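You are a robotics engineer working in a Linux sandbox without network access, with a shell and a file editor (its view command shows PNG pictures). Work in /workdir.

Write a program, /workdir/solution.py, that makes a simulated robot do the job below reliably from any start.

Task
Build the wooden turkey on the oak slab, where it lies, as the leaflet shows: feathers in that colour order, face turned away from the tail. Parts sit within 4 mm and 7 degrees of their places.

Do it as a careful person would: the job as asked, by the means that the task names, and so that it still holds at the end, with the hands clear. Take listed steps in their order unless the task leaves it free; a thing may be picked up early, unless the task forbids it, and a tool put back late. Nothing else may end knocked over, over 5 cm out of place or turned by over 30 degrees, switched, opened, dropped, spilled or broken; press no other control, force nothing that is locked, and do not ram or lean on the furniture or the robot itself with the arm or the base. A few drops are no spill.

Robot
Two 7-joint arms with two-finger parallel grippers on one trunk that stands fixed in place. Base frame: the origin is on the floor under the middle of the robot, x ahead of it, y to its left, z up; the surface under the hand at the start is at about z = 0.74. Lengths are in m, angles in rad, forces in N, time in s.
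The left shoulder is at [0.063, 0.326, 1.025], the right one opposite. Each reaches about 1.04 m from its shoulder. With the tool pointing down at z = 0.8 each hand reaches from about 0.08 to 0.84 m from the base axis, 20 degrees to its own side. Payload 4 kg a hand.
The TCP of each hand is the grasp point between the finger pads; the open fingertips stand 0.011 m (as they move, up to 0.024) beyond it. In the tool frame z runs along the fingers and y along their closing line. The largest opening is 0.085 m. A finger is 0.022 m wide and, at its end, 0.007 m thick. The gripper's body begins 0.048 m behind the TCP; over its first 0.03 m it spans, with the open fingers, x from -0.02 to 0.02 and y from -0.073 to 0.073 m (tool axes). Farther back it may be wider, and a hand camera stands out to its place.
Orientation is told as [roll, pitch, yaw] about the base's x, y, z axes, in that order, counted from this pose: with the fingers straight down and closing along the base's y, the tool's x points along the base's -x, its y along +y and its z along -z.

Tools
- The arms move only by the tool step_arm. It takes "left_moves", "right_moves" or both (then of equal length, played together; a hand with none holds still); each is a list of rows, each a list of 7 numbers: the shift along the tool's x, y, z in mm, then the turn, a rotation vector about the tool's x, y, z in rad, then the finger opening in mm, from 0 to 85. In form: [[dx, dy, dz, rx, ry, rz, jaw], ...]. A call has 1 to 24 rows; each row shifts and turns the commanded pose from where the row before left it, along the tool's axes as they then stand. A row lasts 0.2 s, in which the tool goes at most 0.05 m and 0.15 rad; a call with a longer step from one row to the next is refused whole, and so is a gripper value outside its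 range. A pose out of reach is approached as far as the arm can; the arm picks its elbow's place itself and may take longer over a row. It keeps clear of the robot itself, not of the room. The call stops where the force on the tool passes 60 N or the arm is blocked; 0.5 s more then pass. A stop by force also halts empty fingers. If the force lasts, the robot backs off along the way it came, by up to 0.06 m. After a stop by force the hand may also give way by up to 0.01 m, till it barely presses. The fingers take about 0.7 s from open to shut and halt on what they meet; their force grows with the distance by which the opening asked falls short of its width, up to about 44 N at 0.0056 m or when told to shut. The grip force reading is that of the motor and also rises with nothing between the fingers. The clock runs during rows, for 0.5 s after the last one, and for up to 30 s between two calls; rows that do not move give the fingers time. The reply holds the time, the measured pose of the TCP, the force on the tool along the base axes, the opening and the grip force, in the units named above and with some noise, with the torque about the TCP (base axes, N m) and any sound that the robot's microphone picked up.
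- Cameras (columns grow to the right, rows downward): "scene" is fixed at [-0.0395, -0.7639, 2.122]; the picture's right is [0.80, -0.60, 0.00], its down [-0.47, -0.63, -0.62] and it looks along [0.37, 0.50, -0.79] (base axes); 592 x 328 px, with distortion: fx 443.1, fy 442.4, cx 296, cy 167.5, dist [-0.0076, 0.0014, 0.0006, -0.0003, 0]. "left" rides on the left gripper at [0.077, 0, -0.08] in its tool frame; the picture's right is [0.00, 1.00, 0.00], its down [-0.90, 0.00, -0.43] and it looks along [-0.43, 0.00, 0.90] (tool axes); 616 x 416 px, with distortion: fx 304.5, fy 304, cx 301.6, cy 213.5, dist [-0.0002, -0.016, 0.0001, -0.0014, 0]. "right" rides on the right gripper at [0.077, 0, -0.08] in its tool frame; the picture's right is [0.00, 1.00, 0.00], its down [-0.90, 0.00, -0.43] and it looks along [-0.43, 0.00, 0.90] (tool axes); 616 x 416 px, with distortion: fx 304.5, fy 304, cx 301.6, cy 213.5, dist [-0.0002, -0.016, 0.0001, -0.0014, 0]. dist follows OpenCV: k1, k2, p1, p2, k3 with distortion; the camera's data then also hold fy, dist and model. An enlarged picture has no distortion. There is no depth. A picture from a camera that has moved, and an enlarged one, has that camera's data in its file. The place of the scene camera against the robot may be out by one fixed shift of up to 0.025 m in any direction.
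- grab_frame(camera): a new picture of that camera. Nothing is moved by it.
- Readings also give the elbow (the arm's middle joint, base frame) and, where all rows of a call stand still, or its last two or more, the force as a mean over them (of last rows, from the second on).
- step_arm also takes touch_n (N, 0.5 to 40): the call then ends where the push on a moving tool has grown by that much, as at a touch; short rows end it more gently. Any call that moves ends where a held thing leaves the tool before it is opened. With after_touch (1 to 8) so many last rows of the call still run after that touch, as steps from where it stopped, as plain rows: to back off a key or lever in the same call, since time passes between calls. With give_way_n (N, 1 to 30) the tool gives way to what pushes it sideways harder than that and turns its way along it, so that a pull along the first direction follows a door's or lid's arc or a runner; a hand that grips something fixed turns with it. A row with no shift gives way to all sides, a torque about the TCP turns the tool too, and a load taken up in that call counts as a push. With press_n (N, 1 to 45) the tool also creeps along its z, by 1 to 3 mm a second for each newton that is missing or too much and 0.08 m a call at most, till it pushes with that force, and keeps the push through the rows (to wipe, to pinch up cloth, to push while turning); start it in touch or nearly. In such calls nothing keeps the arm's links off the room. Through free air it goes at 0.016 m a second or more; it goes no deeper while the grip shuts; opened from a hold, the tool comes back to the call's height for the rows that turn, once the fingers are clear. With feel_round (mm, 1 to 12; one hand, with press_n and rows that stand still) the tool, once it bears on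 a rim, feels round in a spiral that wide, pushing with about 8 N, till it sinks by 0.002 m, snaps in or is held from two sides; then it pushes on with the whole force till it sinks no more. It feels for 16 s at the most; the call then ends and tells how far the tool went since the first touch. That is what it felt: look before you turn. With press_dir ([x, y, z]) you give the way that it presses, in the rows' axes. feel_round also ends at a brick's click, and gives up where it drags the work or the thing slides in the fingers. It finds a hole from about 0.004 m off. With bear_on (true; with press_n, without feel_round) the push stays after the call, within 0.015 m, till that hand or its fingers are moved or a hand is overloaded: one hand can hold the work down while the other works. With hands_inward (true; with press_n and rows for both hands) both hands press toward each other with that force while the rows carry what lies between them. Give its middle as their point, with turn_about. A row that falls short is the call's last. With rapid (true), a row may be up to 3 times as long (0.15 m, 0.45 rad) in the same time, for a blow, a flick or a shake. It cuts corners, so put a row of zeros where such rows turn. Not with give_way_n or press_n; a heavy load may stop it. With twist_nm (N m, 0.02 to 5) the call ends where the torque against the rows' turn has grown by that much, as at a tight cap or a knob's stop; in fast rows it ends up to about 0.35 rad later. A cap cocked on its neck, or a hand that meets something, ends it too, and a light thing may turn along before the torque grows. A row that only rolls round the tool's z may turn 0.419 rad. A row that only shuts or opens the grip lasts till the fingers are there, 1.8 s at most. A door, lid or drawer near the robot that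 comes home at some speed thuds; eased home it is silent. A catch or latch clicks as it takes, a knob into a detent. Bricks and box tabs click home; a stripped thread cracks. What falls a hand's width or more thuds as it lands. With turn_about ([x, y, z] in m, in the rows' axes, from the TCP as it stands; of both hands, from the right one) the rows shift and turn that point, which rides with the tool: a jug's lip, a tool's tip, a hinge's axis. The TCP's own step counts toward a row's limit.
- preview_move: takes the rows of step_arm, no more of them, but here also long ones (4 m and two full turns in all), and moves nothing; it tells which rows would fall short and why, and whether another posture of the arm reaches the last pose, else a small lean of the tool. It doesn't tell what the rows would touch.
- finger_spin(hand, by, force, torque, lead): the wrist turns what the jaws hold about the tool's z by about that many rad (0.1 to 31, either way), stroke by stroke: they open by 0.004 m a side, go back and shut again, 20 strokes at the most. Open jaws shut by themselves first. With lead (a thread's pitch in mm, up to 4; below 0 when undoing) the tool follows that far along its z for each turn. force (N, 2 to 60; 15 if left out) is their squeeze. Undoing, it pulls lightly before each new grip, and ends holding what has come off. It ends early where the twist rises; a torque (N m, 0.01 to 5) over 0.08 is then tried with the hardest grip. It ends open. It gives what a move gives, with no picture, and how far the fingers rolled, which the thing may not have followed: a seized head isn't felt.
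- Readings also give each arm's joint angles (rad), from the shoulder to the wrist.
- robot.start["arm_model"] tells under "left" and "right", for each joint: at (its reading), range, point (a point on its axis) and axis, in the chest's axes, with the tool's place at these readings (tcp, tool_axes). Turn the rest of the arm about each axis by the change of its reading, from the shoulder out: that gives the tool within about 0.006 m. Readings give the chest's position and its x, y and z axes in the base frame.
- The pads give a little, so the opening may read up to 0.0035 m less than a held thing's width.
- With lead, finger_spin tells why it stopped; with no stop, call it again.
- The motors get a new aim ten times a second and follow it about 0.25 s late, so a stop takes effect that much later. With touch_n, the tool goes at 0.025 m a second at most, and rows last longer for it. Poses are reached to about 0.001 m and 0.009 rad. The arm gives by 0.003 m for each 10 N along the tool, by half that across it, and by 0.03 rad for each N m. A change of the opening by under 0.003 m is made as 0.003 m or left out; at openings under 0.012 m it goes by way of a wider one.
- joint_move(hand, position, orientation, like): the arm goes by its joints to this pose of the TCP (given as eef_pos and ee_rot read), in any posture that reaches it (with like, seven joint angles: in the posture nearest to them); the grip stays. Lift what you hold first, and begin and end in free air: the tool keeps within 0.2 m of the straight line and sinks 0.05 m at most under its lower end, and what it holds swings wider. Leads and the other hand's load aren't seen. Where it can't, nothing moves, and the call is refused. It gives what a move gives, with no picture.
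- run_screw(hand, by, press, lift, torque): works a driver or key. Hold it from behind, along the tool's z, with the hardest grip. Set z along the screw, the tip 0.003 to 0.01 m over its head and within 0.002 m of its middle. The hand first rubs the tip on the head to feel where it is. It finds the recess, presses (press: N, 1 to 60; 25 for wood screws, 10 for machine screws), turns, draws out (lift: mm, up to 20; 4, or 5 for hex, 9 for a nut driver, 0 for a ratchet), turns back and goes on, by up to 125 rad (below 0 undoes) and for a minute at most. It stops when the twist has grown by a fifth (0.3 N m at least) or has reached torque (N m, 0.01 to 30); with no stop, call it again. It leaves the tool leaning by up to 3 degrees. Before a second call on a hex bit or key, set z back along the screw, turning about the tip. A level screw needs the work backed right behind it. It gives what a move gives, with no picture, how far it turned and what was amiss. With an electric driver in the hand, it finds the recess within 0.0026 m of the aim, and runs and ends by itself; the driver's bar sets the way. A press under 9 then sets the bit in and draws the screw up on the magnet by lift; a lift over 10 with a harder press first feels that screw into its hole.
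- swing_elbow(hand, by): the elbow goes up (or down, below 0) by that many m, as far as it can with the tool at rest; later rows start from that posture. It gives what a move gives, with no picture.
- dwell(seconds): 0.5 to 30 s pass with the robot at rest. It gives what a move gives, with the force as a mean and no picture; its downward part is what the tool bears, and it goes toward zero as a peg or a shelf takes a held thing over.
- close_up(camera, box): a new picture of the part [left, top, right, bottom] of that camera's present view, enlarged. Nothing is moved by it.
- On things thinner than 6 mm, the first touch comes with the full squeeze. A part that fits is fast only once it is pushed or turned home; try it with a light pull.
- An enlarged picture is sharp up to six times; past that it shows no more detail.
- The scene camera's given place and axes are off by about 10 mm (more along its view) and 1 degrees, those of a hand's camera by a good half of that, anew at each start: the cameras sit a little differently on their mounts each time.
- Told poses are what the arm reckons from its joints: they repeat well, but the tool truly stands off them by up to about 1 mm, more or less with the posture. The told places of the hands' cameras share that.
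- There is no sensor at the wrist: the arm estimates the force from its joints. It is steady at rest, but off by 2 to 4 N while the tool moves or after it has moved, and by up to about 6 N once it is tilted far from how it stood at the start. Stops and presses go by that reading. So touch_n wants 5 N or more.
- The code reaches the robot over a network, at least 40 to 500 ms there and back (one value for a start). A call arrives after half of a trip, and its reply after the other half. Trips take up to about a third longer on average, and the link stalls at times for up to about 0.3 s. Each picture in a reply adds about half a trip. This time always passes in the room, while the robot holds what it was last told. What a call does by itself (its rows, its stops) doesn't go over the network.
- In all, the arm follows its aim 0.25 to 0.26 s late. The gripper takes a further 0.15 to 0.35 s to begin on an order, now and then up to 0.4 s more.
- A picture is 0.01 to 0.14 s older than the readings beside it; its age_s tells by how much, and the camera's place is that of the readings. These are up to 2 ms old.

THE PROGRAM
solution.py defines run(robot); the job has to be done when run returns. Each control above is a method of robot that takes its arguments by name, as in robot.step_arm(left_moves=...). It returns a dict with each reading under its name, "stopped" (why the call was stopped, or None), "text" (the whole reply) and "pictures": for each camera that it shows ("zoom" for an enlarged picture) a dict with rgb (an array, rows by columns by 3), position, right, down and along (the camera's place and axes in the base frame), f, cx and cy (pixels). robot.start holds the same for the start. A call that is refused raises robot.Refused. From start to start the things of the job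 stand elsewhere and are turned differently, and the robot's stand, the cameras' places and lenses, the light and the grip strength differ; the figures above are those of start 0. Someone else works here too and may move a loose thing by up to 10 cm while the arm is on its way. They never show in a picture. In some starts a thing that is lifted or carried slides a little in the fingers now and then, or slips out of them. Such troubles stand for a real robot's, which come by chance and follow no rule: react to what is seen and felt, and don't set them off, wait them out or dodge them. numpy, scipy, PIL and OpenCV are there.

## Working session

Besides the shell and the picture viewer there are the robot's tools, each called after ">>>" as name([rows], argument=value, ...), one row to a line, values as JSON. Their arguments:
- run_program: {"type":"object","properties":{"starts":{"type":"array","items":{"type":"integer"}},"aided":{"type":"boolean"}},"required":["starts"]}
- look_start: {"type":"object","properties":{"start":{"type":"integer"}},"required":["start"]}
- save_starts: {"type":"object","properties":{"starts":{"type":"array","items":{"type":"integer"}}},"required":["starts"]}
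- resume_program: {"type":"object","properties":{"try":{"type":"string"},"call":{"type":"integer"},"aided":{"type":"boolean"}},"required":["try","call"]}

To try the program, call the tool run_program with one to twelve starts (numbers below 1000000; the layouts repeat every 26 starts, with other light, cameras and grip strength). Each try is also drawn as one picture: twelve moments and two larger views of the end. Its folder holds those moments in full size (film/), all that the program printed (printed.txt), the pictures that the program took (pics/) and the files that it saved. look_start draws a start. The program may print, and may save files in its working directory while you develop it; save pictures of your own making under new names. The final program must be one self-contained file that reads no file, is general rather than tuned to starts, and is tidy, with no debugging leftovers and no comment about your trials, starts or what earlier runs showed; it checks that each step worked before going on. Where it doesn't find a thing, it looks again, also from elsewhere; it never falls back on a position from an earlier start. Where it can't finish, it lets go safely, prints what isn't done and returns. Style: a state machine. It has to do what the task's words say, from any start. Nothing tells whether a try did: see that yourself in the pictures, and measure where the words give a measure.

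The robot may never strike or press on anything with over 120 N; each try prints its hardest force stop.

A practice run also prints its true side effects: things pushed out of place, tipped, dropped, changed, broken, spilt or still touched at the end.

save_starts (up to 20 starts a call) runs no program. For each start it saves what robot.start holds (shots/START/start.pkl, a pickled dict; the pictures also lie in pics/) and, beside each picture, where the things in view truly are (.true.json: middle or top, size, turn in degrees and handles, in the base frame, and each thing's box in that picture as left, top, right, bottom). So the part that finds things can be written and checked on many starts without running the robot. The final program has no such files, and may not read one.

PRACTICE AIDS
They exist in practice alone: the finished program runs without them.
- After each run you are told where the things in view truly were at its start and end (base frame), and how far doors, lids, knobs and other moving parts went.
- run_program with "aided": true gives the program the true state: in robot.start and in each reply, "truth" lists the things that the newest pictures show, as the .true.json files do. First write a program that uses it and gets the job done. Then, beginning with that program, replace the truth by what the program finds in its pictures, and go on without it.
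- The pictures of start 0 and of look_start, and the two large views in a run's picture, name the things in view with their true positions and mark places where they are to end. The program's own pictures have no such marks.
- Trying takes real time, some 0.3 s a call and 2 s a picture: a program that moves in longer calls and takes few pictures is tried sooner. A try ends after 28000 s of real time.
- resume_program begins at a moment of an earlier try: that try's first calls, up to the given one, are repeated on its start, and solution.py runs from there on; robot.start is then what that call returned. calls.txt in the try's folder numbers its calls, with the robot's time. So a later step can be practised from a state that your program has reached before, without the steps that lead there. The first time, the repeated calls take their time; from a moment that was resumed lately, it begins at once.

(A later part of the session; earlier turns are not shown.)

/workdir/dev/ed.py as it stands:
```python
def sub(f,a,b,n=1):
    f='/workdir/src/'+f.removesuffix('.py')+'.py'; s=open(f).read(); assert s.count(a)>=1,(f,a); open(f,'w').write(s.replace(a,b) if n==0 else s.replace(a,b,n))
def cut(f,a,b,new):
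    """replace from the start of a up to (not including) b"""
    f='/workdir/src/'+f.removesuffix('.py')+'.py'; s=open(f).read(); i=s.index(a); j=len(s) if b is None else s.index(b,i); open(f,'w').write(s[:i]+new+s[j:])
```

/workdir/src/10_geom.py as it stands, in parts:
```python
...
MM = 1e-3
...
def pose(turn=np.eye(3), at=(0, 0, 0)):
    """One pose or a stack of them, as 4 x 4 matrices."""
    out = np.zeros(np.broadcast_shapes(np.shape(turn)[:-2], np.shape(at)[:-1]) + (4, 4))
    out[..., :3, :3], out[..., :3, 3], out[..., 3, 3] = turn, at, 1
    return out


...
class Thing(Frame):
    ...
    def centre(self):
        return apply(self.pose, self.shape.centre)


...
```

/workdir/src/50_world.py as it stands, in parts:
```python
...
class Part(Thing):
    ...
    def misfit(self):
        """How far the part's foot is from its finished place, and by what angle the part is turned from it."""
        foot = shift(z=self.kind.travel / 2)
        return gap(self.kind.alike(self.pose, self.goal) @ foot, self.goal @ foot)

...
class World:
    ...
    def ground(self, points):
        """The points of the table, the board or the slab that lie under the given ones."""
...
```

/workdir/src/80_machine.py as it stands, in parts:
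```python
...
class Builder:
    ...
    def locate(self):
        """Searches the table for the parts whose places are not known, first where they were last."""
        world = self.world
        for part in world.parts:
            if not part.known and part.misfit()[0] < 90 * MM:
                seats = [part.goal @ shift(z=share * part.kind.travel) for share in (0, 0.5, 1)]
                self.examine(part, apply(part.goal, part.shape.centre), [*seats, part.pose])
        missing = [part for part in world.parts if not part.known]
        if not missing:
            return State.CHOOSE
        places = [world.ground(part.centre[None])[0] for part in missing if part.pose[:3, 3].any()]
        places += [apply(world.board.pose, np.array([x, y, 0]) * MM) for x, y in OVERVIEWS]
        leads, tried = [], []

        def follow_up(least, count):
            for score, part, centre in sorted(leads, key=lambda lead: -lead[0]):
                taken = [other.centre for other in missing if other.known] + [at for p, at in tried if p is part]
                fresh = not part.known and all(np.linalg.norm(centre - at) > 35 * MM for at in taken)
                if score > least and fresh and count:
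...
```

```bash
cd /workdir && cat > /tmp/e1.py <<'EOF'
from ed import *
sub('80_machine', """        for part in world.parts:
            if not part.known and part.misfit()[0] < 90 * MM:
                seats""", """        lost = [part for part in world.parts if not part.known and part.pose[:3, 3].any()]
        for part in lost:
            if part.host.pose[:3, 3].any() and part.misfit()[0] < 90 * MM:
                seats""")
sub('80_machine', """        places = [world.ground(part.centre[None])[0] for part in missing if part.pose[:3, 3].any()]""",
"""        places = [world.ground(part.centre[None])[0] for part in lost if not part.known]""")
EOF
./py /tmp/e1.py && ./build.sh log trace && sed -n 195,215p src/80_machine.py; cat build.sh py; ls dev runs | head -80; cat src/70_find.py
```

```text
2373 solution.py
    def sort(self):
        """Takes the racks' contents for granted until each is picked, and tells the feathers by colour."""
        world, board = self.world, self.world.board.pose
        racked = [Thing(FEATHER.shape, board @ place) for place in FEATHER_RACK]
        arm = self.look_at(patch(board @ shift(5, 260), 120, 180, 80), along(board[:3, :3] @ (1, 0, -1.2)),
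                           ranges=(0.3, 0.38), lowest=46)
        view = self.rig.snap(arm)
        tints = [view.tint(apply(feather.pose, FEATHER.shape.core), racked[:i] + racked[i + 1:])
                 for i, feather in enumerate(racked)]
        if any(tint is None for tint in tints):
            raise Trouble("a feather is hidden")
        places = [*zip(name_feathers(tints), FEATHER_RACK), ("tail", TAIL_RACK), *(("wing", r) for r in WING_RACK)]
        for colour, place in places:
            part = next(part for part in world.parts if part.colour == colour and not part.known)
            part.put(board @ place)
            part.known = True
        return State.CHOOSE

    def choose(self):
        self.way = None
        if not all(part.known for part in self.world.parts):
#!/bin/bash
# build.sh [dev files...]
cd /workdir; cat src/*.py > solution.py
for f in "$@"; do cat dev/$f.py >> solution.py; done
python3 -m py_compile solution.py && wc -l solution.py
#!/bin/bash
OMP_NUM_THREADS=1 OPENBLAS_NUM_THREADS=1 PYTHONPATH=/workdir/dev:$PYTHONPATH exec python3 "$@"
dev:
P.pkl
base0.py
bias.py
blk.py
bodyside.py
c.py
col.py
core.py
cover.py
data1.py
drop.py
ed.py
exp1.py
f2.py
f3.py
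fake.py
fit1.py
fit2.py
fitd.py
holdtest.py
hov.py
jd.py
lib.py
log.py
look1.py
look2.py
look3.py
mkcases.py
mkrestore.py
mount8.pkl
nopick.py
opt.py
pickview.py
q.py
rect.py
ref.py
restore.py
rt.py
rt2.py
see.py
show.py
sim.py
slides.py
slidetest.py
st.sh
stop1.py
t.sh
takes.py
trace.py
tries.py
why.py

runs:
002_start1
004_start2
005_start8
006_start8
007_start8
008_start0
008_start14
008_start8
009_start1
009_start10
009_start13
009_start17
009_start19
009_start2
009_start22
009_start3
009_start6
010_start1
011_start0
011_start4
011_start5
012_start11
012_start7
012_start8
012_start9
013_start1
# ---------------------------------------------------------------- finding things

BOARD_CELL = 8 * MM
PATCH_PIXEL = 1.25 * MM
EDGE_BINS = 8
PART_SPREAD = (0.17, 0.2, 0.5)


def likeness(colours, wanted, spread=(0.13, 0.15, 0.55)):
    return np.exp(-0.5 * (((colours - wanted) / spread) ** 2).sum(-1))


def bluest_place(views):
    """The board's rough pose from where the table looks blue, or None."""
    level = TABLE_TOP + BOARD_THICKNESS
    xs, ys = np.arange(-0.3, 1.5, BOARD_CELL), np.arange(-0.9, 0.9, BOARD_CELL)
    cells = np.stack(np.meshgrid(xs, ys, [level]), -1).reshape(-1, 3)
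    near = (np.abs(cells[:, :2] - (0.6, 0)) < (0.35, 0.8)).all(1)
    votes = np.zeros(len(cells))
    for view in views:
        seen = np.nonzero(near)[0]
        seen = seen[view.shows(cells[seen], ())]
        if len(seen) > 300:
            colours = view.colours_at(cells[seen])
            warmth = colours[:, :2].sum(1)
            table = np.median(colours[warmth > np.percentile(warmth, 55)], axis=0)
            votes[seen] += likeness(colours, table - TABLE_COLOUR) - likeness(colours, table)
    votes = np.clip(votes, -1, 1).reshape(len(ys), len(xs)).astype(np.float32)
    reach = np.arange(-56, 57) * BOARD_CELL
    grid = np.stack(np.meshgrid(reach, reach, [-1 * MM]), -1).reshape(-1, 3)
    best = (0.0, None)
    for yaw in range(0, 360, 3):
        points = apply(spin(EZ, -yaw), grid)
        off = BOARD.solids[0].heights(points).max(1)
        wood = distance(points + 5 * MM * EZ, [Thing(BOARD, np.eye(4)), Thing(SLAB, np.eye(4))], 2 * MM) < 0
        pattern = np.where((off < 0) & ~wood, 1.0, -1.0 * (off < 40 * MM)).reshape(len(reach), -1)
        score = cv2.filter2D(votes, -1, (pattern / np.abs(pattern).sum()).astype(np.float32))
        row, column = np.unravel_index(score.argmax(), score.shape)
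        if score[row, column] > best[0]:
            best = (score[row, column], pose(at=(xs[column], ys[row], level)) @ spin(EZ, yaw))
    return best[1] if best[0] > 0.25 else None


def gradients(image):
    return [cv2.Sobel(image, -1, *order, scale=1 / 8) for order in ((1, 0), (0, 1))]


def hue(colour):
    """The angle of a colour round the white of paper."""
    return np.arctan2(colour[..., 1] - PAPER_COLOUR[1], colour[..., 0] - PAPER_COLOUR[0])


def name_feathers(colours):
    """Shares the feathers' colour names out among seven measured colours."""
    named = hue(np.array([COLOURS[name] for name in FEATHER_COLOURS]))
    return [FEATHER_COLOURS[i] for i in linear_sum_assignment((hue(np.array(colours))[:, None] - named) ** 2)[1]]


def fits_colour(views, part, others, rivals=()):
    """False if the pictures show another colour than the part's, or one more like that of a rival."""
    tints = [view.tint(apply(part.pose, part.shape.core), others) for view in views]
    tints = [tint for tint in tints if tint is not None]
    if not tints:
        return True
    tint = np.mean(tints, axis=0)
    nearest = min([part, *rivals], key=lambda other: abs(hue(np.array(COLOURS[other.colour])) - hue(tint)))
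    return nearest is part and likeness(tint, COLOURS[part.colour], PART_SPREAD) > 0.004


class Evidence:
    """What a picture shows that the known things do not account for."""

    def __init__(self, view, things, printed=()):
        self.view, self.mask = view, view.explained(things, printed)

    def spots(self, world):
        """Places on the table, the board or the slab with unexplained edges over them."""
        change = np.linalg.norm(np.dstack(gradients(self.view.image)), axis=2)
        edges = (change > 2.4 * EDGE_CONTRAST) & (cv2.dilate(self.mask, np.ones((5, 5))) == 0)
        xs, ys = np.arange(-300, 420, 4), np.arange(-660, 660, 4)
        cells = world.ground(apply(world.board.pose, grid(xs, ys, [0]) * MM))
        pixels = self.view.project(cells + 12 * MM * EZ).reshape(len(xs), len(ys), 2)
        density = sample(cv2.blur(edges.astype(np.float32), (5, 5)), pixels) * self.view.inside(pixels)
        density = cv2.GaussianBlur(density, (0, 0), 4)
        return cells[((density == cv2.dilate(density, np.ones((9, 9)))) & (density > 0.025)).ravel()]

    def layers(self, spot, radius, colour):
        """For a patch round a spot: how much it speaks for an edge in each direction, and for a colour.

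        Also gives the map from points onto the patch.
        """
        view = self.view
        scale = apply(inv(view.camera), spot)[2] / view.focal[0] / PATCH_PIXEL
        size = 2 * int(radius / PATCH_PIXEL)
        origin = size / 2 - scale * view.project(spot)

        def cut(image, **border):
            return cv2.warpAffine(image, np.c_[scale * np.eye(2), origin], (size, size), **border)

        image = cv2.GaussianBlur(view.image, (0, 0), 0.4 / scale) if scale < 0.8 else view.image
        dx, dy = gradients(cut(image, borderMode=cv2.BORDER_REPLICATE))
        unseen = cv2.dilate(cut(self.mask, borderValue=1), np.ones((3, 3))) > 0
        angles = np.arange(EDGE_BINS) * np.pi / EDGE_BINS
        change = np.array([np.linalg.norm(np.cos(a) * dy - np.sin(a) * dx, axis=2) for a in angles])
        most = change.max(0) + 1e-6
        edges = (change / most) ** 6 * most ** 3 / (most ** 3 + (1.6 * EDGE_CONTRAST) ** 3) * ~unseen
        edges = [cv2.blur(cv2.dilate(layer, np.ones((3, 3))), (3, 3)) for layer in edges]
        edges = [np.maximum(layer, 0.3 * unseen) - 0.15 - 0.6 * cv2.blur(layer, (17, 17)) for layer in edges]
        tinted = 0.3 * (likeness(cut(view.colours), COLOURS[colour], PART_SPREAD) - 0.4)
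        return np.array([*edges, tinted], np.float32), lambda points: scale * view.project(points) + origin


def edge_bins(pixels, ahead):
    way = ahead - pixels
    return np.round(np.arctan2(way[..., 1], way[..., 0]) / np.pi * EDGE_BINS).astype(int) % EDGE_BINS


def squared(part, hold, opening):
    """The holds into which the pads may have turned and centred a part; first the one that best fits the opening."""
    closing, pinch, found = hold[1, :3], shift(z=fingertip(opening) - 6), []
    for flat in closing, closing * EX, closing * EY, closing * (EY + EZ):
        axis = hold[:3, :3] @ unit(flat)
        angle = np.arccos(min(axis[1], 1)) / DEG
        turned_hold = pinch @ spin(unit(np.cross(axis, EY)), angle) @ inv(pinch) @ hold
        x, y, z = apply(turned_hold, part.shape.fine_skin).T / MM
        y = y[(np.abs(x) < 11) & (z < fingertip(opening))]
        if len(y) and angle < 55:
            found.append((abs(np.ptp(y) - opening) + 0.03 * angle, shift(y=-(y.min() + y.max()) / 2) @ turned_hold))
    holds = []
    for _, option in sorted(found, key=lambda item: item[0]):
        holds += [option] if all(gap(option, other)[1] > 8 * DEG for other in holds) else []
    return holds or [hold]


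def slides(views, world, part, tool, hold):
    """The likeliest poses, unlike each other, to which a held part has slid and turned between the pads."""
    angles, pinch = np.arange(-45, 46, 3), shift(z=15)
    shifts = pose(at=grid(range(-26, 27, 2), [0], range(-20, 31, 2)) * MM)
    poses = tool @ pinch @ shifts @ spin(EY, angles)[:, None] @ inv(pinch) @ hold
    scores = np.zeros(poses.shape[:2]) - np.abs(angles)[:, None] / 90
    for view in views:
        evidence = Evidence(view, world.seen(part))
        layers, onto = evidence.layers(part.centre, 2 * part.shape.radius + 40 * MM, part.colour)
        for score, row in zip(scores, poses):
            edges = part.shape.outline(apply(inv(row[len(row) // 2]), view.camera[:3, 3]))[::2]
            rim, ahead = onto(apply(row, edges[:, :3])), onto(apply(row, edges[:, :3] + MM * edges[:, 3:6]))
            x, y = np.moveaxis(np.clip(np.round(rim).astype(int), 0, layers.shape[1] - 1), -1, 0)
            score += layers[edge_bins(rim, ahead), y, x].sum(1) / np.sqrt(len(edges))
    poses, scores, best = poses.reshape(-1, 4, 4), scores.ravel(), []
    corners = apply(poses, thin_out(part.shape.corners, 8))
    for _ in range(6):
        best.append(scores.argmax())
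        scores[np.linalg.norm(corners - corners[best[-1]], axis=2).max(1) < 6 * MM] = -np.inf
    return list(poses[best])


def search(evidence, part, turns, spot, heights, reach=28 * MM):
    """Scores and rough poses, best first, of a part that lies near a spot in one of the turns."""
    shape = part.shape
    poses = turns @ pose(at=-shape.centre)
    poses = pose(at=spot - np.outer(apply(poses, shape.corners)[..., 2].min(1), EZ)) @ poses
    steps = np.arange(-reach, reach + MM, 2 * PATCH_PIXEL)
    offsets = grid(steps, steps, np.array(heights) * MM)
    pictures = []
    for item in evidence:
        layers, onto = item.layers(spot, 3 * shape.radius + 2 * reach + 25 * MM, part.colour)
        moves = np.round((onto(spot + offsets) - onto(spot)) / 2).astype(int)
        windows = np.lib.stride_tricks.sliding_window_view(layers, 2 * np.ptp(moves, axis=0)[::-1] + 1, (1, 2))
        sights = (apply(inv(poses), item.view.camera[None, :3, 3])[:, 0] - shape.centre) @ SIGHTS.T
        pictures.append((windows[..., ::2, ::2], onto, moves.min(0), (moves - moves.min(0)).T, sights.argmax(1)))
    scores = np.zeros(len(poses))
    for i, where in enumerate(poses):
        total = 0
        for windows, onto, low, (column, row), sights in pictures:
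            rows = shape.sketches[sights[i]]
            rim, ahead, inner = onto(apply(where, np.stack([rows[:, :3], rows[:, :3] + MM * rows[:, 3:6],
                                                            0.4 * shape.centre + 0.6 * rows[:, :3]])))
            bins = edge_bins(rim, ahead)
            x, y = np.clip(np.round(np.r_[rim, inner]).astype(int) + 2 * low, 0, np.array(windows.shape[2:0:-1]) - 1).T
            sums = windows[np.r_[bins, np.full(len(bins), EDGE_BINS)], y, x].sum(0)
            total = total + sums[row, column] / np.sqrt(len(rows))
        scores[i] = total.max() / len(pictures)
        where[:3, 3] += offsets[total.argmax()]
    order = np.argsort(-scores)
    return scores[order], poses[order]


def best_fit(views, shape, guesses, others, spread):
    """Fits a shape from each of the guesses. Gives the best fit's pose and the share of it that is borne out."""
    best = (-np.inf, guesses[0], 0.0)
    for guess in guesses:
        for view in views:
            view.told.pose = view.told.guess
        thing = Thing(shape, guess, spread)
        refine(views, [thing], others, (3, 2.2, 1.5, 1, 0.6))
        share, count = support(views, thing, others, 0.6)
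        merit = (share - 0.45) * np.sqrt(count)
        buried = np.mean(distance(apply(thing.pose, shape.core), others, MM) < -MM)
        if merit > best[0] and count > 1.2 * len(shape.sketches[0]) and buried < 0.25:
            best = (merit, thing.pose, share)
    return best[1:]


def identify(views, world, part, spot, hunches):
    """The pose of a part that lies near a spot, and how well the pictures bear it out."""
    others = world.seen()
    evidence = [Evidence(view, others, [world.stand()]) for view in views]
    spread = doubt(4, 10, pose(at=part.shape.centre))
    guesses = search(evidence, part, part.kind.resting, spot, range(-9, 20, 3))[1][:5]
    where, share = best_fit(views, part.shape, [*guesses, *hunches], others, spread)
    if share < 0.8:
        guesses = search(evidence, part, part.kind.leaning, spot, range(-40, 25, 4))[1][:12]
        where, share = best_fit(views, part.shape, [where, *guesses], others, spread)
    return where, share
```

>>> run_program(starts=[46,47,49,50,51,57,71,54,58,69,74,70], aided=true)

```text
start 46: the program ran to its end; ended at 1255 s after 569 calls; force stops 0; side effects: none; picture: runs/017_start46/film.png
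truly, at the start (base frame, m): tail holder middle [0.75, -0.285, 0.807], turned -90.0 degrees; red feather middle [0.533, 0.265, 0.804], turned -90.0 degrees; orange feather middle [0.653, 0.145, 0.804], turned -90.0 degrees; yellow feather middle [0.533, 0.205, 0.804], turned -90.0 degrees; green feather middle [0.653, 0.265, 0.804], turned -90.0 degrees; yellow feather middle [0.653, 0.325, 0.804], turned -90.0 degrees; orange feather middle [0.533, 0.145, 0.804], turned -90.0 degrees; red feather middle [0.653, 0.205, 0.804], turned -90.0 degrees; turkey body middle [0.456, -0.167, 0.788], turned -77.0 degrees; turkey wing middle [0.645, -0.26, 0.789], turned -90.0 degrees; turkey wing middle [0.645, -0.325, 0.789], turned -90.0 degrees; turkey head middle [0.57, -0.373, 0.759], turned -21.0 degrees; turkey hat middle [0.753, 0.082, 0.762], turned 141.0 degrees; wooden pumpkin middle [0.773, -0.061, 0.768], turned 31.0 degrees; oak slab middle [0.59, -0.025, 0.771], turned -90.0 degrees; turkey board middle [0.635, -0.025, 0.753], turned -90.0 degrees
truly, at the end (base frame, m): tail holder middle [0.63, -0.025, 0.821], turned -90.0 degrees; red feather middle [0.631, -0.11, 0.866], turned 90.0 degrees; orange feather middle [0.629, 0.038, 0.892], turned -90.0 degrees; yellow feather middle [0.631, -0.06, 0.91], turned -90.0 degrees; green feather middle [0.632, -0.025, 0.916], turned -90.0 degrees; yellow feather middle [0.631, 0.01, 0.91], turned -90.0 degrees; orange feather middle [0.632, -0.089, 0.892], turned -90.0 degrees; red feather middle [0.629, 0.059, 0.866], turned -90.0 degrees; turkey body middle [0.568, -0.025, 0.811], turned -90.0 degrees; turkey wing middle [0.568, 0.033, 0.842], turned -90.0 degrees; turkey wing middle [0.568, -0.084, 0.842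], turned -90.0 degrees; turkey head middle [0.562, -0.025, 0.882], turned -90.0 degrees; turkey hat middle [0.568, -0.025, 0.927], turned 94.0 degrees; wooden pumpkin middle [0.562, -0.099, 0.8], turned 56.0 degrees
release: the orange feather is not in its place
seated 14 sim 1255 calls 569 wall 2117 cpu 253

start 47: the program ran to its end; ended at 1394 s after 688 calls; force stops 0; side effects: none; picture: runs/017_start47/film.png
truly, at the start (base frame, m): tail holder middle [0.75, -0.235, 0.807], turned -90.0 degrees; red feather middle [0.533, 0.315, 0.804], turned -90.0 degrees; orange feather middle [0.653, 0.195, 0.804], turned -90.0 degrees; yellow feather middle [0.533, 0.255, 0.804], turned -90.0 degrees; green feather middle [0.653, 0.315, 0.804], turned -90.0 degrees; yellow feather middle [0.653, 0.375, 0.804], turned -90.0 degrees; orange feather middle [0.533, 0.195, 0.804], turned -90.0 degrees; red feather middle [0.653, 0.255, 0.804], turned -90.0 degrees; turkey body middle [0.673, -0.397, 0.788], turned 53.0 degrees; turkey wing middle [0.645, -0.21, 0.789], turned -90.0 degrees; turkey wing middle [0.645, -0.275, 0.789], turned -90.0 degrees; turkey head middle [0.438, -0.106, 0.75], turned -6.0 degrees; turkey hat middle [0.757, 0.119, 0.762], turned -18.0 degrees; wooden pumpkin middle [0.713, 0.007, 0.768], turned -79.0 degrees; oak slab middle [0.59, 0.025, 0.771], turned -90.0 degrees; turkey board middle [0.635, 0.025, 0.753], turned -90.0 degrees
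truly, at the end (base frame, m): tail holder middle [0.63, 0.026, 0.821], turned -90.0 degrees; red feather middle [0.632, -0.059, 0.866], turned 90.0 degrees; orange feather middle [0.63, 0.089, 0.892], turned -90.0 degrees; yellow feather middle [0.631, -0.009, 0.91], turned -90.0 degrees; green feather middle [0.631, 0.025, 0.916], turned -90.0 degrees; yellow feather middle [0.63, 0.06, 0.91], turned -90.0 degrees; orange feather middle [0.631, -0.038, 0.892], turned -90.0 degrees; red feather middle [0.63, 0.11, 0.866], turned -90.0 degrees; turkey body middle [0.568, 0.025, 0.811], turned 90.0 degrees; turkey wing middle [0.568, 0.084, 0.842], turned -90.0 degrees; turkey wing middle [0.568, -0.033, 0.842], turned -90.0 degrees; turkey head middle [0.56, 0.026, 0.882], turned -90.0 degrees; turkey hat middle [0.565, 0.026, 0.927], turned -70.0 degrees; wooden pumpkin middle [0.563, -0.049, 0.8], turned -101.0 degrees
pick: no way to bring the pumpkin to its place
hand_over: the fingers shut to 11.9 mm on the head
hand_over: the head is not clearly seen in the hand
hand_over: the head is not clearly seen in the hand
seated 14 sim 1394 calls 688 wall 2566 cpu 370

start 49: the program ran to its end; ended at 1223 s after 669 calls; force stops 0; side effects: none; picture: runs/017_start49/film.png
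truly, at the start (base frame, m): tail holder middle [0.75, -0.135, 0.807], turned -90.0 degrees; red feather middle [0.533, 0.415, 0.804], turned -90.0 degrees; orange feather middle [0.653, 0.295, 0.804], turned -90.0 degrees; yellow feather middle [0.533, 0.355, 0.804], turned -90.0 degrees; green feather middle [0.653, 0.415, 0.804], turned -90.0 degrees; yellow feather middle [0.653, 0.475, 0.804], turned -90.0 degrees; orange feather middle [0.533, 0.295, 0.804], turned -90.0 degrees; red feather middle [0.653, 0.355, 0.804], turned -90.0 degrees; turkey body middle [0.685, -0.133, 0.796], turned 87.0 degrees; turkey wing middle [0.645, -0.11, 0.789], turned -90.0 degrees; turkey wing middle [0.645, -0.175, 0.789], turned -90.0 degrees; turkey head middle [0.582, -0.022, 0.759], turned 37.0 degrees; turkey hat middle [0.771, 0.153, 0.762], turned 151.0 degrees; wooden pumpkin middle [0.714, 0.061, 0.768], turned 21.0 degrees; oak slab middle [0.59, 0.125, 0.771], turned -90.0 degrees; turkey board middle [0.635, 0.125, 0.753], turned -90.0 degrees
truly, at the end (base frame, m): tail holder middle [0.63, 0.126, 0.821], turned -90.0 degrees; red feather middle [0.633, 0.041, 0.866], turned -90.0 degrees; orange feather middle [0.63, 0.189, 0.892], turned -90.0 degrees; yellow feather middle [0.63, 0.091, 0.91], turned -90.0 degrees; green feather middle [0.63, 0.126, 0.916], turned -90.0 degrees; yellow feather middle [0.63, 0.16, 0.91], turned -90.0 degrees; orange feather middle [0.631, 0.062, 0.892], turned -90.0 degrees; red feather middle [0.63, 0.21, 0.866], turned -90.0 degrees; turkey body middle [0.568, 0.126, 0.811], turned -91.0 degrees; turkey wing middle [0.568, 0.184, 0.842], turned -91.0 degrees; turkey wing middle [0.568, 0.067, 0.842], turned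 -91.0 degrees; turkey head middle [0.562, 0.125, 0.882], turned -90.0 degrees; turkey hat middle [0.568, 0.125, 0.927], turned 140.0 degrees; wooden pumpkin middle [0.562, 0.052, 0.8], turned 2.0 degrees; oak slab middle [0.59, 0.126, 0.771], turned -90.0 degrees
seated 14 sim 1223 calls 669 wall 2438 cpu 339

start 50: the program ran to its end; ended at 1468 s after 648 calls; force stops 0; side effects: none; picture: runs/017_start50/film.png
truly, at the start (base frame, m): tail holder middle [0.75, -0.185, 0.807], turned -90.0 degrees; red feather middle [0.533, 0.365, 0.804], turned -90.0 degrees; orange feather middle [0.653, 0.245, 0.804], turned -90.0 degrees; yellow feather middle [0.533, 0.305, 0.804], turned -90.0 degrees; green feather middle [0.653, 0.365, 0.804], turned -90.0 degrees; yellow feather middle [0.653, 0.425, 0.804], turned -90.0 degrees; orange feather middle [0.533, 0.245, 0.804], turned -90.0 degrees; red feather middle [0.653, 0.305, 0.804], turned -90.0 degrees; turkey body middle [0.577, -0.26, 0.796], turned -85.0 degrees; turkey wing middle [0.645, -0.16, 0.789], turned -90.0 degrees; turkey wing middle [0.645, -0.225, 0.789], turned -90.0 degrees; turkey head middle [0.685, -0.093, 0.758], turned 130.0 degrees; turkey hat middle [0.764, 0.159, 0.762], turned 155.0 degrees; wooden pumpkin middle [0.726, 0.071, 0.768], turned 121.0 degrees; oak slab middle [0.59, 0.075, 0.771], turned -90.0 degrees; turkey board middle [0.635, 0.075, 0.753], turned -90.0 degrees
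truly, at the end (base frame, m): tail holder middle [0.63, 0.075, 0.821], turned -90.0 degrees; red feather middle [0.631, -0.01, 0.866], turned 90.0 degrees; orange feather middle [0.63, 0.138, 0.892], turned -90.0 degrees; yellow feather middle [0.63, 0.04, 0.91], turned -90.0 degrees; green feather middle [0.63, 0.075, 0.916], turned -90.0 degrees; yellow feather middle [0.631, 0.109, 0.91], turned -90.0 degrees; orange feather middle [0.632, 0.011, 0.892], turned -90.0 degrees; red feather middle [0.63, 0.159, 0.866], turned -90.0 degrees; turkey body middle [0.569, 0.075, 0.811], turned 90.0 degrees; turkey wing middle [0.569, 0.133, 0.842], turned -90.0 degrees; turkey wing middle [0.568, 0.016, 0.842], turned -90.0 degrees; turkey head middle [0.561, 0.075, 0.882], turned -90.0 degrees; turkey hat middle [0.565, 0.075, 0.927], turned 179.0 degrees; wooden pumpkin middle [0.562, 0.001, 0.8], turned 105.0 degrees
carry: the body slipped out of the right hand
carry: the body slipped out of the left hand
  refused joint_move it found no way there; nothing moved
  refused joint_move it found no way there; nothing moved
  refused joint_move it found no way there; nothing moved
carry: the right arm refused a move: it found no way there; nothing moved
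  refused joint_move it found no way there; nothing moved
  refused joint_move it found no way there; nothing moved
  refused joint_move it found no way there; nothing moved
  refused joint_move it found no way there; nothing moved
pick: no free way for the left arm
seated 14 sim 1467 calls 648 wall 2554 cpu 394

start 51: the program ran to its end; ended at 1008 s after 542 calls; force stops 0; side effects: none; picture: runs/017_start51/film.png
truly, at the start (base frame, m): tail holder middle [0.75, -0.185, 0.807], turned -90.0 degrees; red feather middle [0.533, 0.365, 0.804], turned -90.0 degrees; orange feather middle [0.653, 0.245, 0.804], turned -90.0 degrees; yellow feather middle [0.533, 0.305, 0.804], turned -90.0 degrees; green feather middle [0.653, 0.365, 0.804], turned -90.0 degrees; yellow feather middle [0.653, 0.425, 0.804], turned -90.0 degrees; orange feather middle [0.533, 0.245, 0.804], turned -90.0 degrees; red feather middle [0.653, 0.305, 0.804], turned -90.0 degrees; turkey body middle [0.58, -0.263, 0.796], turned 79.0 degrees; turkey wing middle [0.645, -0.16, 0.789], turned -90.0 degrees; turkey wing middle [0.645, -0.225, 0.789], turned -90.0 degrees; turkey head middle [0.714, -0.081, 0.758], turned -93.0 degrees; turkey hat middle [0.716, 0.08, 0.762], turned -118.0 degrees; wooden pumpkin middle [0.771, 0.016, 0.768], turned -173.0 degrees; oak slab middle [0.59, 0.075, 0.771], turned -90.0 degrees; turkey board middle [0.635, 0.075, 0.753], turned -90.0 degrees
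truly, at the end (base frame, m): tail holder middle [0.63, 0.075, 0.821], turned -90.0 degrees; red feather middle [0.631, -0.01, 0.866], turned 90.0 degrees; orange feather middle [0.629, 0.138, 0.892], turned -90.0 degrees; yellow feather middle [0.631, 0.04, 0.91], turned -90.0 degrees; green feather middle [0.63, 0.075, 0.916], turned -89.0 degrees; yellow feather middle [0.63, 0.11, 0.91], turned -90.0 degrees; orange feather middle [0.632, 0.011, 0.892], turned -90.0 degrees; red feather middle [0.628, 0.159, 0.866], turned -90.0 degrees; turkey body middle [0.568, 0.075, 0.811], turned -91.0 degrees; turkey wing middle [0.569, 0.134, 0.842], turned -91.0 degrees; turkey wing middle [0.567, 0.017, 0.842], turned -91.0 degrees; turkey head middle [0.562, 0.076, 0.882], turned -91.0 degrees; turkey hat middle [0.568, 0.075, 0.927], turned -135.0 degrees; wooden pumpkin middle [0.562, 0.001, 0.8], turned -177.0 degrees
seated 14 sim 1008 calls 542 wall 2023 cpu 283

start 57: the program ran to its end; ended at 973 s after 593 calls; force stops 0; side effects: none; picture: runs/017_start57/film.png
truly, at the start (base frame, m): tail holder middle [0.75, -0.235, 0.807], turned -90.0 degrees; red feather middle [0.533, 0.315, 0.804], turned -90.0 degrees; orange feather middle [0.653, 0.195, 0.804], turned -90.0 degrees; yellow feather middle [0.533, 0.255, 0.804], turned -90.0 degrees; green feather middle [0.653, 0.315, 0.804], turned -90.0 degrees; yellow feather middle [0.653, 0.375, 0.804], turned -90.0 degrees; orange feather middle [0.533, 0.195, 0.804], turned -90.0 degrees; red feather middle [0.653, 0.255, 0.804], turned -90.0 degrees; turkey body middle [0.363, -0.134, 0.788], turned -97.0 degrees; turkey wing middle [0.645, -0.21, 0.789], turned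 -90.0 degrees; turkey wing middle [0.645, -0.275, 0.789], turned -90.0 degrees; turkey head middle [0.689, -0.183, 0.762], turned 108.0 degrees; turkey hat middle [0.737, 0.131, 0.762], turned 81.0 degrees; wooden pumpkin middle [0.737, -0.024, 0.768], turned 29.0 degrees; oak slab middle [0.59, 0.025, 0.771], turned -90.0 degrees; turkey board middle [0.635, 0.025, 0.753], turned -90.0 degrees
truly, at the end (base frame, m): tail holder middle [0.63, 0.025, 0.821], turned -90.0 degrees; red feather middle [0.631, -0.059, 0.866], turned 90.0 degrees; orange feather middle [0.629, 0.088, 0.892], turned -90.0 degrees; yellow feather middle [0.631, -0.01, 0.91], turned -90.0 degrees; green feather middle [0.63, 0.025, 0.916], turned -90.0 degrees; yellow feather middle [0.63, 0.06, 0.91], turned -90.0 degrees; orange feather middle [0.631, -0.038, 0.892], turned -90.0 degrees; red feather middle [0.629, 0.109, 0.866], turned -90.0 degrees; turkey body middle [0.568, 0.025, 0.811], turned -90.0 degrees; turkey wing middle [0.567, 0.084, 0.842], turned -90.0 degrees; turkey wing middle [0.568, -0.034, 0.842], turned -90.0 degrees; turkey head middle [0.562, 0.025, 0.882], turned -90.0 degrees; turkey hat middle [0.568, 0.025, 0.927], turned 74.0 degrees; wooden pumpkin middle [0.562, -0.048, 0.8], turned 8.0 degrees
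pick: the head is not where it was
seated 14 sim 972 calls 593 wall 1943 cpu 288

start 71: the program ran to its end; ended at 1151 s after 542 calls; force stops 0; side effects: none; picture: runs/017_start71/film.png
truly, at the start (base frame, m): tail holder middle [0.75, -0.235, 0.807], turned -90.0 degrees; red feather middle [0.533, 0.315, 0.804], turned -90.0 degrees; orange feather middle [0.653, 0.195, 0.804], turned -90.0 degrees; yellow feather middle [0.533, 0.255, 0.804], turned -90.0 degrees; green feather middle [0.653, 0.315, 0.804], turned -90.0 degrees; yellow feather middle [0.653, 0.375, 0.804], turned -90.0 degrees; orange feather middle [0.533, 0.195, 0.804], turned -90.0 degrees; red feather middle [0.653, 0.255, 0.804], turned -90.0 degrees; turkey body middle [0.606, -0.143, 0.796], turned 168.0 degrees; turkey wing middle [0.645, -0.21, 0.789], turned -90.0 degrees; turkey wing middle [0.645, -0.275, 0.789], turned -90.0 degrees; turkey head middle [0.677, -0.362, 0.757], turned -167.0 degrees; turkey hat middle [0.728, 0.099, 0.762], turned -166.0 degrees; wooden pumpkin middle [0.769, -0.028, 0.768], turned 62.0 degrees; oak slab middle [0.59, 0.025, 0.771], turned -90.0 degrees; turkey board middle [0.635, 0.025, 0.753], turned -90.0 degrees
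truly, at the end (base frame, m): tail holder middle [0.63, 0.025, 0.821], turned -90.0 degrees; red feather middle [0.63, -0.06, 0.866], turned 90.0 degrees; orange feather middle [0.63, 0.088, 0.892], turned -90.0 degrees; yellow feather middle [0.63, -0.01, 0.91], turned -90.0 degrees; green feather middle [0.63, 0.025, 0.916], turned -90.0 degrees; yellow feather middle [0.63, 0.06, 0.91], turned -90.0 degrees; orange feather middle [0.631, -0.039, 0.892], turned -90.0 degrees; red feather middle [0.63, 0.109, 0.866], turned -90.0 degrees; turkey body middle [0.568, 0.025, 0.811], turned -91.0 degrees; turkey wing middle [0.57, 0.084, 0.842], turned -91.0 degrees; turkey wing middle [0.567, -0.033, 0.842], turned -91.0 degrees; turkey head middle [0.562, 0.026, 0.882], turned -91.0 degrees; turkey hat middle [0.568, 0.025, 0.927], turned -178.0 degrees; wooden pumpkin middle [0.562, -0.049, 0.8], turned 76.0 degrees
  refused joint_move it found no way there; nothing moved
  refused joint_move it found no way there; nothing moved
  refused joint_move it found no way there; nothing moved
seated 14 sim 1151 calls 542 wall 2041 cpu 283

start 54: the program ran to its end; ended at 1071 s after 574 calls; force stops 0; side effects: none; picture: runs/017_start54/film.png
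truly, at the start (base frame, m): tail holder middle [0.8, -0.135, 0.807], turned -90.0 degrees; red feather middle [0.583, 0.415, 0.804], turned -90.0 degrees; orange feather middle [0.703, 0.295, 0.804], turned -90.0 degrees; yellow feather middle [0.583, 0.355, 0.804], turned -90.0 degrees; green feather middle [0.703, 0.415, 0.804], turned -90.0 degrees; yellow feather middle [0.703, 0.475, 0.804], turned -90.0 degrees; orange feather middle [0.583, 0.295, 0.804], turned -90.0 degrees; red feather middle [0.703, 0.355, 0.804], turned -90.0 degrees; turkey body middle [0.655, -0.095, 0.796], turned 85.0 degrees; turkey wing middle [0.695, -0.11, 0.789], turned -90.0 degrees; turkey wing middle [0.695, -0.175, 0.789], turned -90.0 degrees; turkey head middle [0.73, -0.096, 0.759], turned 6.0 degrees; turkey hat middle [0.778, 0.212, 0.762], turned -112.0 degrees; wooden pumpkin middle [0.801, 0.108, 0.768], turned 57.0 degrees; oak slab middle [0.64, 0.125, 0.771], turned -90.0 degrees; turkey board middle [0.685, 0.125, 0.753], turned -90.0 degrees
truly, at the end (base frame, m): tail holder middle [0.68, 0.125, 0.821], turned -90.0 degrees; red feather middle [0.679, 0.04, 0.866], turned 90.0 degrees; orange feather middle [0.68, 0.188, 0.892], turned -90.0 degrees; yellow feather middle [0.68, 0.09, 0.91], turned -90.0 degrees; green feather middle [0.68, 0.124, 0.916], turned -89.0 degrees; yellow feather middle [0.68, 0.16, 0.91], turned -90.0 degrees; orange feather middle [0.68, 0.061, 0.892], turned 90.0 degrees; red feather middle [0.68, 0.209, 0.866], turned -90.0 degrees; turkey body middle [0.618, 0.125, 0.811], turned 90.0 degrees; turkey wing middle [0.618, 0.184, 0.842], turned -90.0 degrees; turkey wing middle [0.617, 0.066, 0.842], turned -90.0 degrees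; turkey head middle [0.61, 0.125, 0.882], turned -91.0 degrees; turkey hat middle [0.615, 0.125, 0.927], turned -112.0 degrees; wooden pumpkin middle [0.612, 0.051, 0.8], turned -176.0 degrees
  refused joint_move it found no way there; nothing moved
  refused joint_move it found no way there; nothing moved
seated 14 sim 1070 calls 574 wall 2079 cpu 296

start 58: the program ran to its end; ended at 1133 s after 617 calls; force stops 0; side effects: none; picture: runs/017_start58/film.png
truly, at the start (base frame, m): tail holder middle [0.8, -0.135, 0.807], turned -90.0 degrees; red feather middle [0.583, 0.415, 0.804], turned -90.0 degrees; orange feather middle [0.703, 0.295, 0.804], turned -90.0 degrees; yellow feather middle [0.583, 0.355, 0.804], turned -90.0 degrees; green feather middle [0.703, 0.415, 0.804], turned -90.0 degrees; yellow feather middle [0.703, 0.475, 0.804], turned -90.0 degrees; orange feather middle [0.583, 0.295, 0.804], turned -90.0 degrees; red feather middle [0.703, 0.355, 0.804], turned -90.0 degrees; turkey body middle [0.452, -0.042, 0.758], turned 106.0 degrees; turkey wing middle [0.695, -0.11, 0.789], turned -90.0 degrees; turkey wing middle [0.695, -0.175, 0.789], turned -90.0 degrees; turkey head middle [0.649, -0.162, 0.758], turned 163.0 degrees; turkey hat middle [0.763, 0.151, 0.762], turned -169.0 degrees; wooden pumpkin middle [0.769, 0.043, 0.768], turned -13.0 degrees; oak slab middle [0.64, 0.125, 0.771], turned -90.0 degrees; turkey board middle [0.685, 0.125, 0.753], turned -90.0 degrees
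truly, at the end (base frame, m): tail holder middle [0.68, 0.125, 0.821], turned -90.0 degrees; red feather middle [0.678, 0.04, 0.866], turned 90.0 degrees; orange feather middle [0.68, 0.188, 0.892], turned 90.0 degrees; yellow feather middle [0.682, 0.09, 0.91], turned -90.0 degrees; green feather middle [0.68, 0.125, 0.916], turned -90.0 degrees; yellow feather middle [0.68, 0.159, 0.91], turned -90.0 degrees; orange feather middle [0.681, 0.061, 0.892], turned 90.0 degrees; red feather middle [0.68, 0.209, 0.866], turned -90.0 degrees; turkey body middle [0.618, 0.125, 0.811], turned -90.0 degrees; turkey wing middle [0.619, 0.183, 0.842], turned -91.0 degrees; turkey wing middle [0.618, 0.066, 0.842], turned -90.0 degrees; turkey head middle [0.612, 0.124, 0.882], turned -90.0 degrees; turkey hat middle [0.619, 0.124, 0.927], turned -172.0 degrees; wooden pumpkin middle [0.613, 0.051, 0.8], turned -33.0 degrees
pick: no free way for the right arm
  refused joint_move it found no way there; nothing moved
release: the orange feather is not in its place
  refused joint_move it found no way there; nothing moved
  refused joint_move it found no way there; nothing moved
  refused joint_move it found no way there; nothing moved
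  refused joint_move it found no way there; nothing moved
carry: the right arm refused a move: it found no way there; nothing moved
  refused joint_move it found no way there; nothing moved
seated 14 sim 1133 calls 617 wall 2175 cpu 302

start 69: the program ran to its end; ended at 1015 s after 573 calls; force stops 0; side effects: none; picture: runs/017_start69/film.png
truly, at the start (base frame, m): tail holder middle [0.75, -0.235, 0.807], turned -90.0 degrees; red feather middle [0.533, 0.315, 0.804], turned -90.0 degrees; orange feather middle [0.653, 0.195, 0.804], turned -90.0 degrees; yellow feather middle [0.533, 0.255, 0.804], turned -90.0 degrees; green feather middle [0.653, 0.315, 0.804], turned -90.0 degrees; yellow feather middle [0.653, 0.375, 0.804], turned -90.0 degrees; orange feather middle [0.533, 0.195, 0.804], turned -90.0 degrees; red feather middle [0.653, 0.255, 0.804], turned -90.0 degrees; turkey body middle [0.61, -0.162, 0.785], turned -118.0 degrees; turkey wing middle [0.648, -0.213, 0.789], turned -91.0 degrees; turkey wing middle [0.645, -0.275, 0.789], turned -90.0 degrees; turkey head middle [0.855, -0.293, 0.75], turned -33.0 degrees; turkey hat middle [0.767, 0.079, 0.762], turned -165.0 degrees; wooden pumpkin middle [0.74, -0.035, 0.768], turned -90.0 degrees; oak slab middle [0.59, 0.025, 0.771], turned -90.0 degrees; turkey board middle [0.635, 0.025, 0.753], turned -90.0 degrees
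truly, at the end (base frame, m): tail holder middle [0.63, 0.025, 0.821], turned -90.0 degrees; red feather middle [0.631, -0.06, 0.866], turned 90.0 degrees; orange feather middle [0.629, 0.088, 0.892], turned -90.0 degrees; yellow feather middle [0.632, -0.01, 0.91], turned -90.0 degrees; green feather middle [0.63, 0.025, 0.916], turned -90.0 degrees; yellow feather middle [0.631, 0.059, 0.91], turned -90.0 degrees; orange feather middle [0.631, -0.039, 0.892], turned -90.0 degrees; red feather middle [0.63, 0.109, 0.866], turned -90.0 degrees; turkey body middle [0.568, 0.025, 0.811], turned -90.0 degrees; turkey wing middle [0.568, 0.084, 0.842], turned -90.0 degrees; turkey wing middle [0.568, -0.034, 0.842], turned -90.0 degrees; turkey head middle [0.561, 0.025, 0.882], turned -90.0 degrees; turkey hat middle [0.568, 0.025, 0.927], turned -162.0 degrees; wooden pumpkin middle [0.563, -0.049, 0.8], turned -103.0 degrees
seated 14 sim 1015 calls 573 wall 2019 cpu 274

start 74: the program ran to its end; ended at 1048 s after 587 calls; force stops 0; side effects: none; picture: runs/017_start74/film.png
truly, at the start (base frame, m): tail holder middle [0.75, -0.235, 0.807], turned -90.0 degrees; red feather middle [0.533, 0.315, 0.804], turned -90.0 degrees; orange feather middle [0.653, 0.195, 0.804], turned -90.0 degrees; yellow feather middle [0.533, 0.255, 0.804], turned -90.0 degrees; green feather middle [0.653, 0.315, 0.804], turned -90.0 degrees; yellow feather middle [0.653, 0.375, 0.804], turned -90.0 degrees; orange feather middle [0.533, 0.195, 0.804], turned -90.0 degrees; red feather middle [0.653, 0.255, 0.804], turned -90.0 degrees; turkey body middle [0.494, -0.461, 0.758], turned 158.0 degrees; turkey wing middle [0.645, -0.21, 0.789],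 turned -90.0 degrees; turkey wing middle [0.645, -0.275, 0.789], turned -90.0 degrees; turkey head middle [0.596, -0.191, 0.759], turned 29.0 degrees; turkey hat middle [0.772, 0.036, 0.762], turned -17.0 degrees; wooden pumpkin middle [0.718, -0.029, 0.768], turned 85.0 degrees; oak slab middle [0.59, 0.025, 0.771], turned -90.0 degrees; turkey board middle [0.635, 0.025, 0.753], turned -90.0 degrees
truly, at the end (base frame, m): tail holder middle [0.63, 0.025, 0.821], turned -90.0 degrees; red feather middle [0.63, -0.06, 0.866], turned 90.0 degrees; orange feather middle [0.631, 0.088, 0.892], turned -90.0 degrees; yellow feather middle [0.63, -0.01, 0.91], turned -90.0 degrees; green feather middle [0.63, 0.025, 0.916], turned -90.0 degrees; yellow feather middle [0.63, 0.059, 0.91], turned -90.0 degrees; orange feather middle [0.63, -0.039, 0.892], turned -90.0 degrees; red feather middle [0.631, 0.109, 0.866], turned -90.0 degrees; turkey body middle [0.568, 0.025, 0.811], turned -90.0 degrees; turkey wing middle [0.567, 0.084, 0.842], turned -90.0 degrees; turkey wing middle [0.568, -0.034, 0.842], turned -90.0 degrees; turkey head middle [0.561, 0.025, 0.882], turned -90.0 degrees; turkey hat middle [0.568, 0.025, 0.927], turned -10.0 degrees; wooden pumpkin middle [0.562, -0.049, 0.8], turned 73.0 degrees
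  refused joint_move it found no way there; nothing moved
  refused joint_move it found no way there; nothing moved
  refused joint_move it found no way there; nothing moved
  refused joint_move it found no way there; nothing moved
carry: the left arm refused a move: it found no way there; nothing moved
  refused joint_move it found no way there; nothing moved
  refused joint_move it found no way there; nothing moved
  refused joint_move it found no way there; nothing moved
  refused joint_move it found no way there; nothing moved
carry: the left arm refused a move: it found no way there; nothing moved
  refused joint_move it found no way there; nothing moved
  refused joint_move it found no way there; nothing moved
seated 14 sim 1048 calls 587 wall 2163 cpu 320

start 70: the program ran to its end; ended at 1310 s after 743 calls; force stops 0; side effects: none; picture: runs/017_start70/film.png
truly, at the start (base frame, m): tail holder middle [0.75, -0.185, 0.807], turned -90.0 degrees; red feather middle [0.533, 0.365, 0.804], turned -90.0 degrees; orange feather middle [0.653, 0.245, 0.804], turned -90.0 degrees; yellow feather middle [0.533, 0.305, 0.804], turned -90.0 degrees; green feather middle [0.653, 0.365, 0.804], turned -90.0 degrees; yellow feather middle [0.653, 0.425, 0.804], turned -90.0 degrees; orange feather middle [0.533, 0.245, 0.804], turned -90.0 degrees; red feather middle [0.653, 0.305, 0.804], turned -90.0 degrees; turkey body middle [0.708, -0.348, 0.788], turned -75.0 degrees; turkey wing middle [0.645, -0.16, 0.789], turned -90.0 degrees; turkey wing middle [0.645, -0.225, 0.789], turned -90.0 degrees; turkey head middle [0.735, -0.056, 0.758], turned -170.0 degrees; turkey hat middle [0.771, 0.12, 0.762], turned -104.0 degrees;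 wooden pumpkin middle [0.708, 0.021, 0.768], turned 2.0 degrees; oak slab middle [0.59, 0.075, 0.771], turned -90.0 degrees; turkey board middle [0.635, 0.075, 0.753], turned -90.0 degrees
truly, at the end (base frame, m): tail holder middle [0.631, 0.076, 0.821], turned -90.0 degrees; red feather middle [0.631, -0.009, 0.866], turned 90.0 degrees; orange feather middle [0.63, 0.139, 0.892], turned -90.0 degrees; yellow feather middle [0.631, 0.041, 0.91], turned -90.0 degrees; green feather middle [0.629, 0.076, 0.916], turned -90.0 degrees; yellow feather middle [0.63, 0.11, 0.91], turned -90.0 degrees; orange feather middle [0.633, 0.012, 0.892], turned -90.0 degrees; red feather middle [0.629, 0.16, 0.866], turned -90.0 degrees; turkey body middle [0.569, 0.076, 0.811], turned 90.0 degrees; turkey wing middle [0.569, 0.135, 0.842], turned -90.0 degrees; turkey wing middle [0.569, 0.017, 0.842], turned -90.0 degrees; turkey head middle [0.561, 0.076, 0.882], turned -90.0 degrees; turkey hat middle [0.565, 0.076, 0.927], turned -92.0 degrees; wooden pumpkin middle [0.563, 0.001, 0.8], turned -20.0 degrees
release: the red feather is not in its place
pick: the head slipped out of the right hand
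seated 14 sim 1310 calls 743 wall 2552 cpu 415
```

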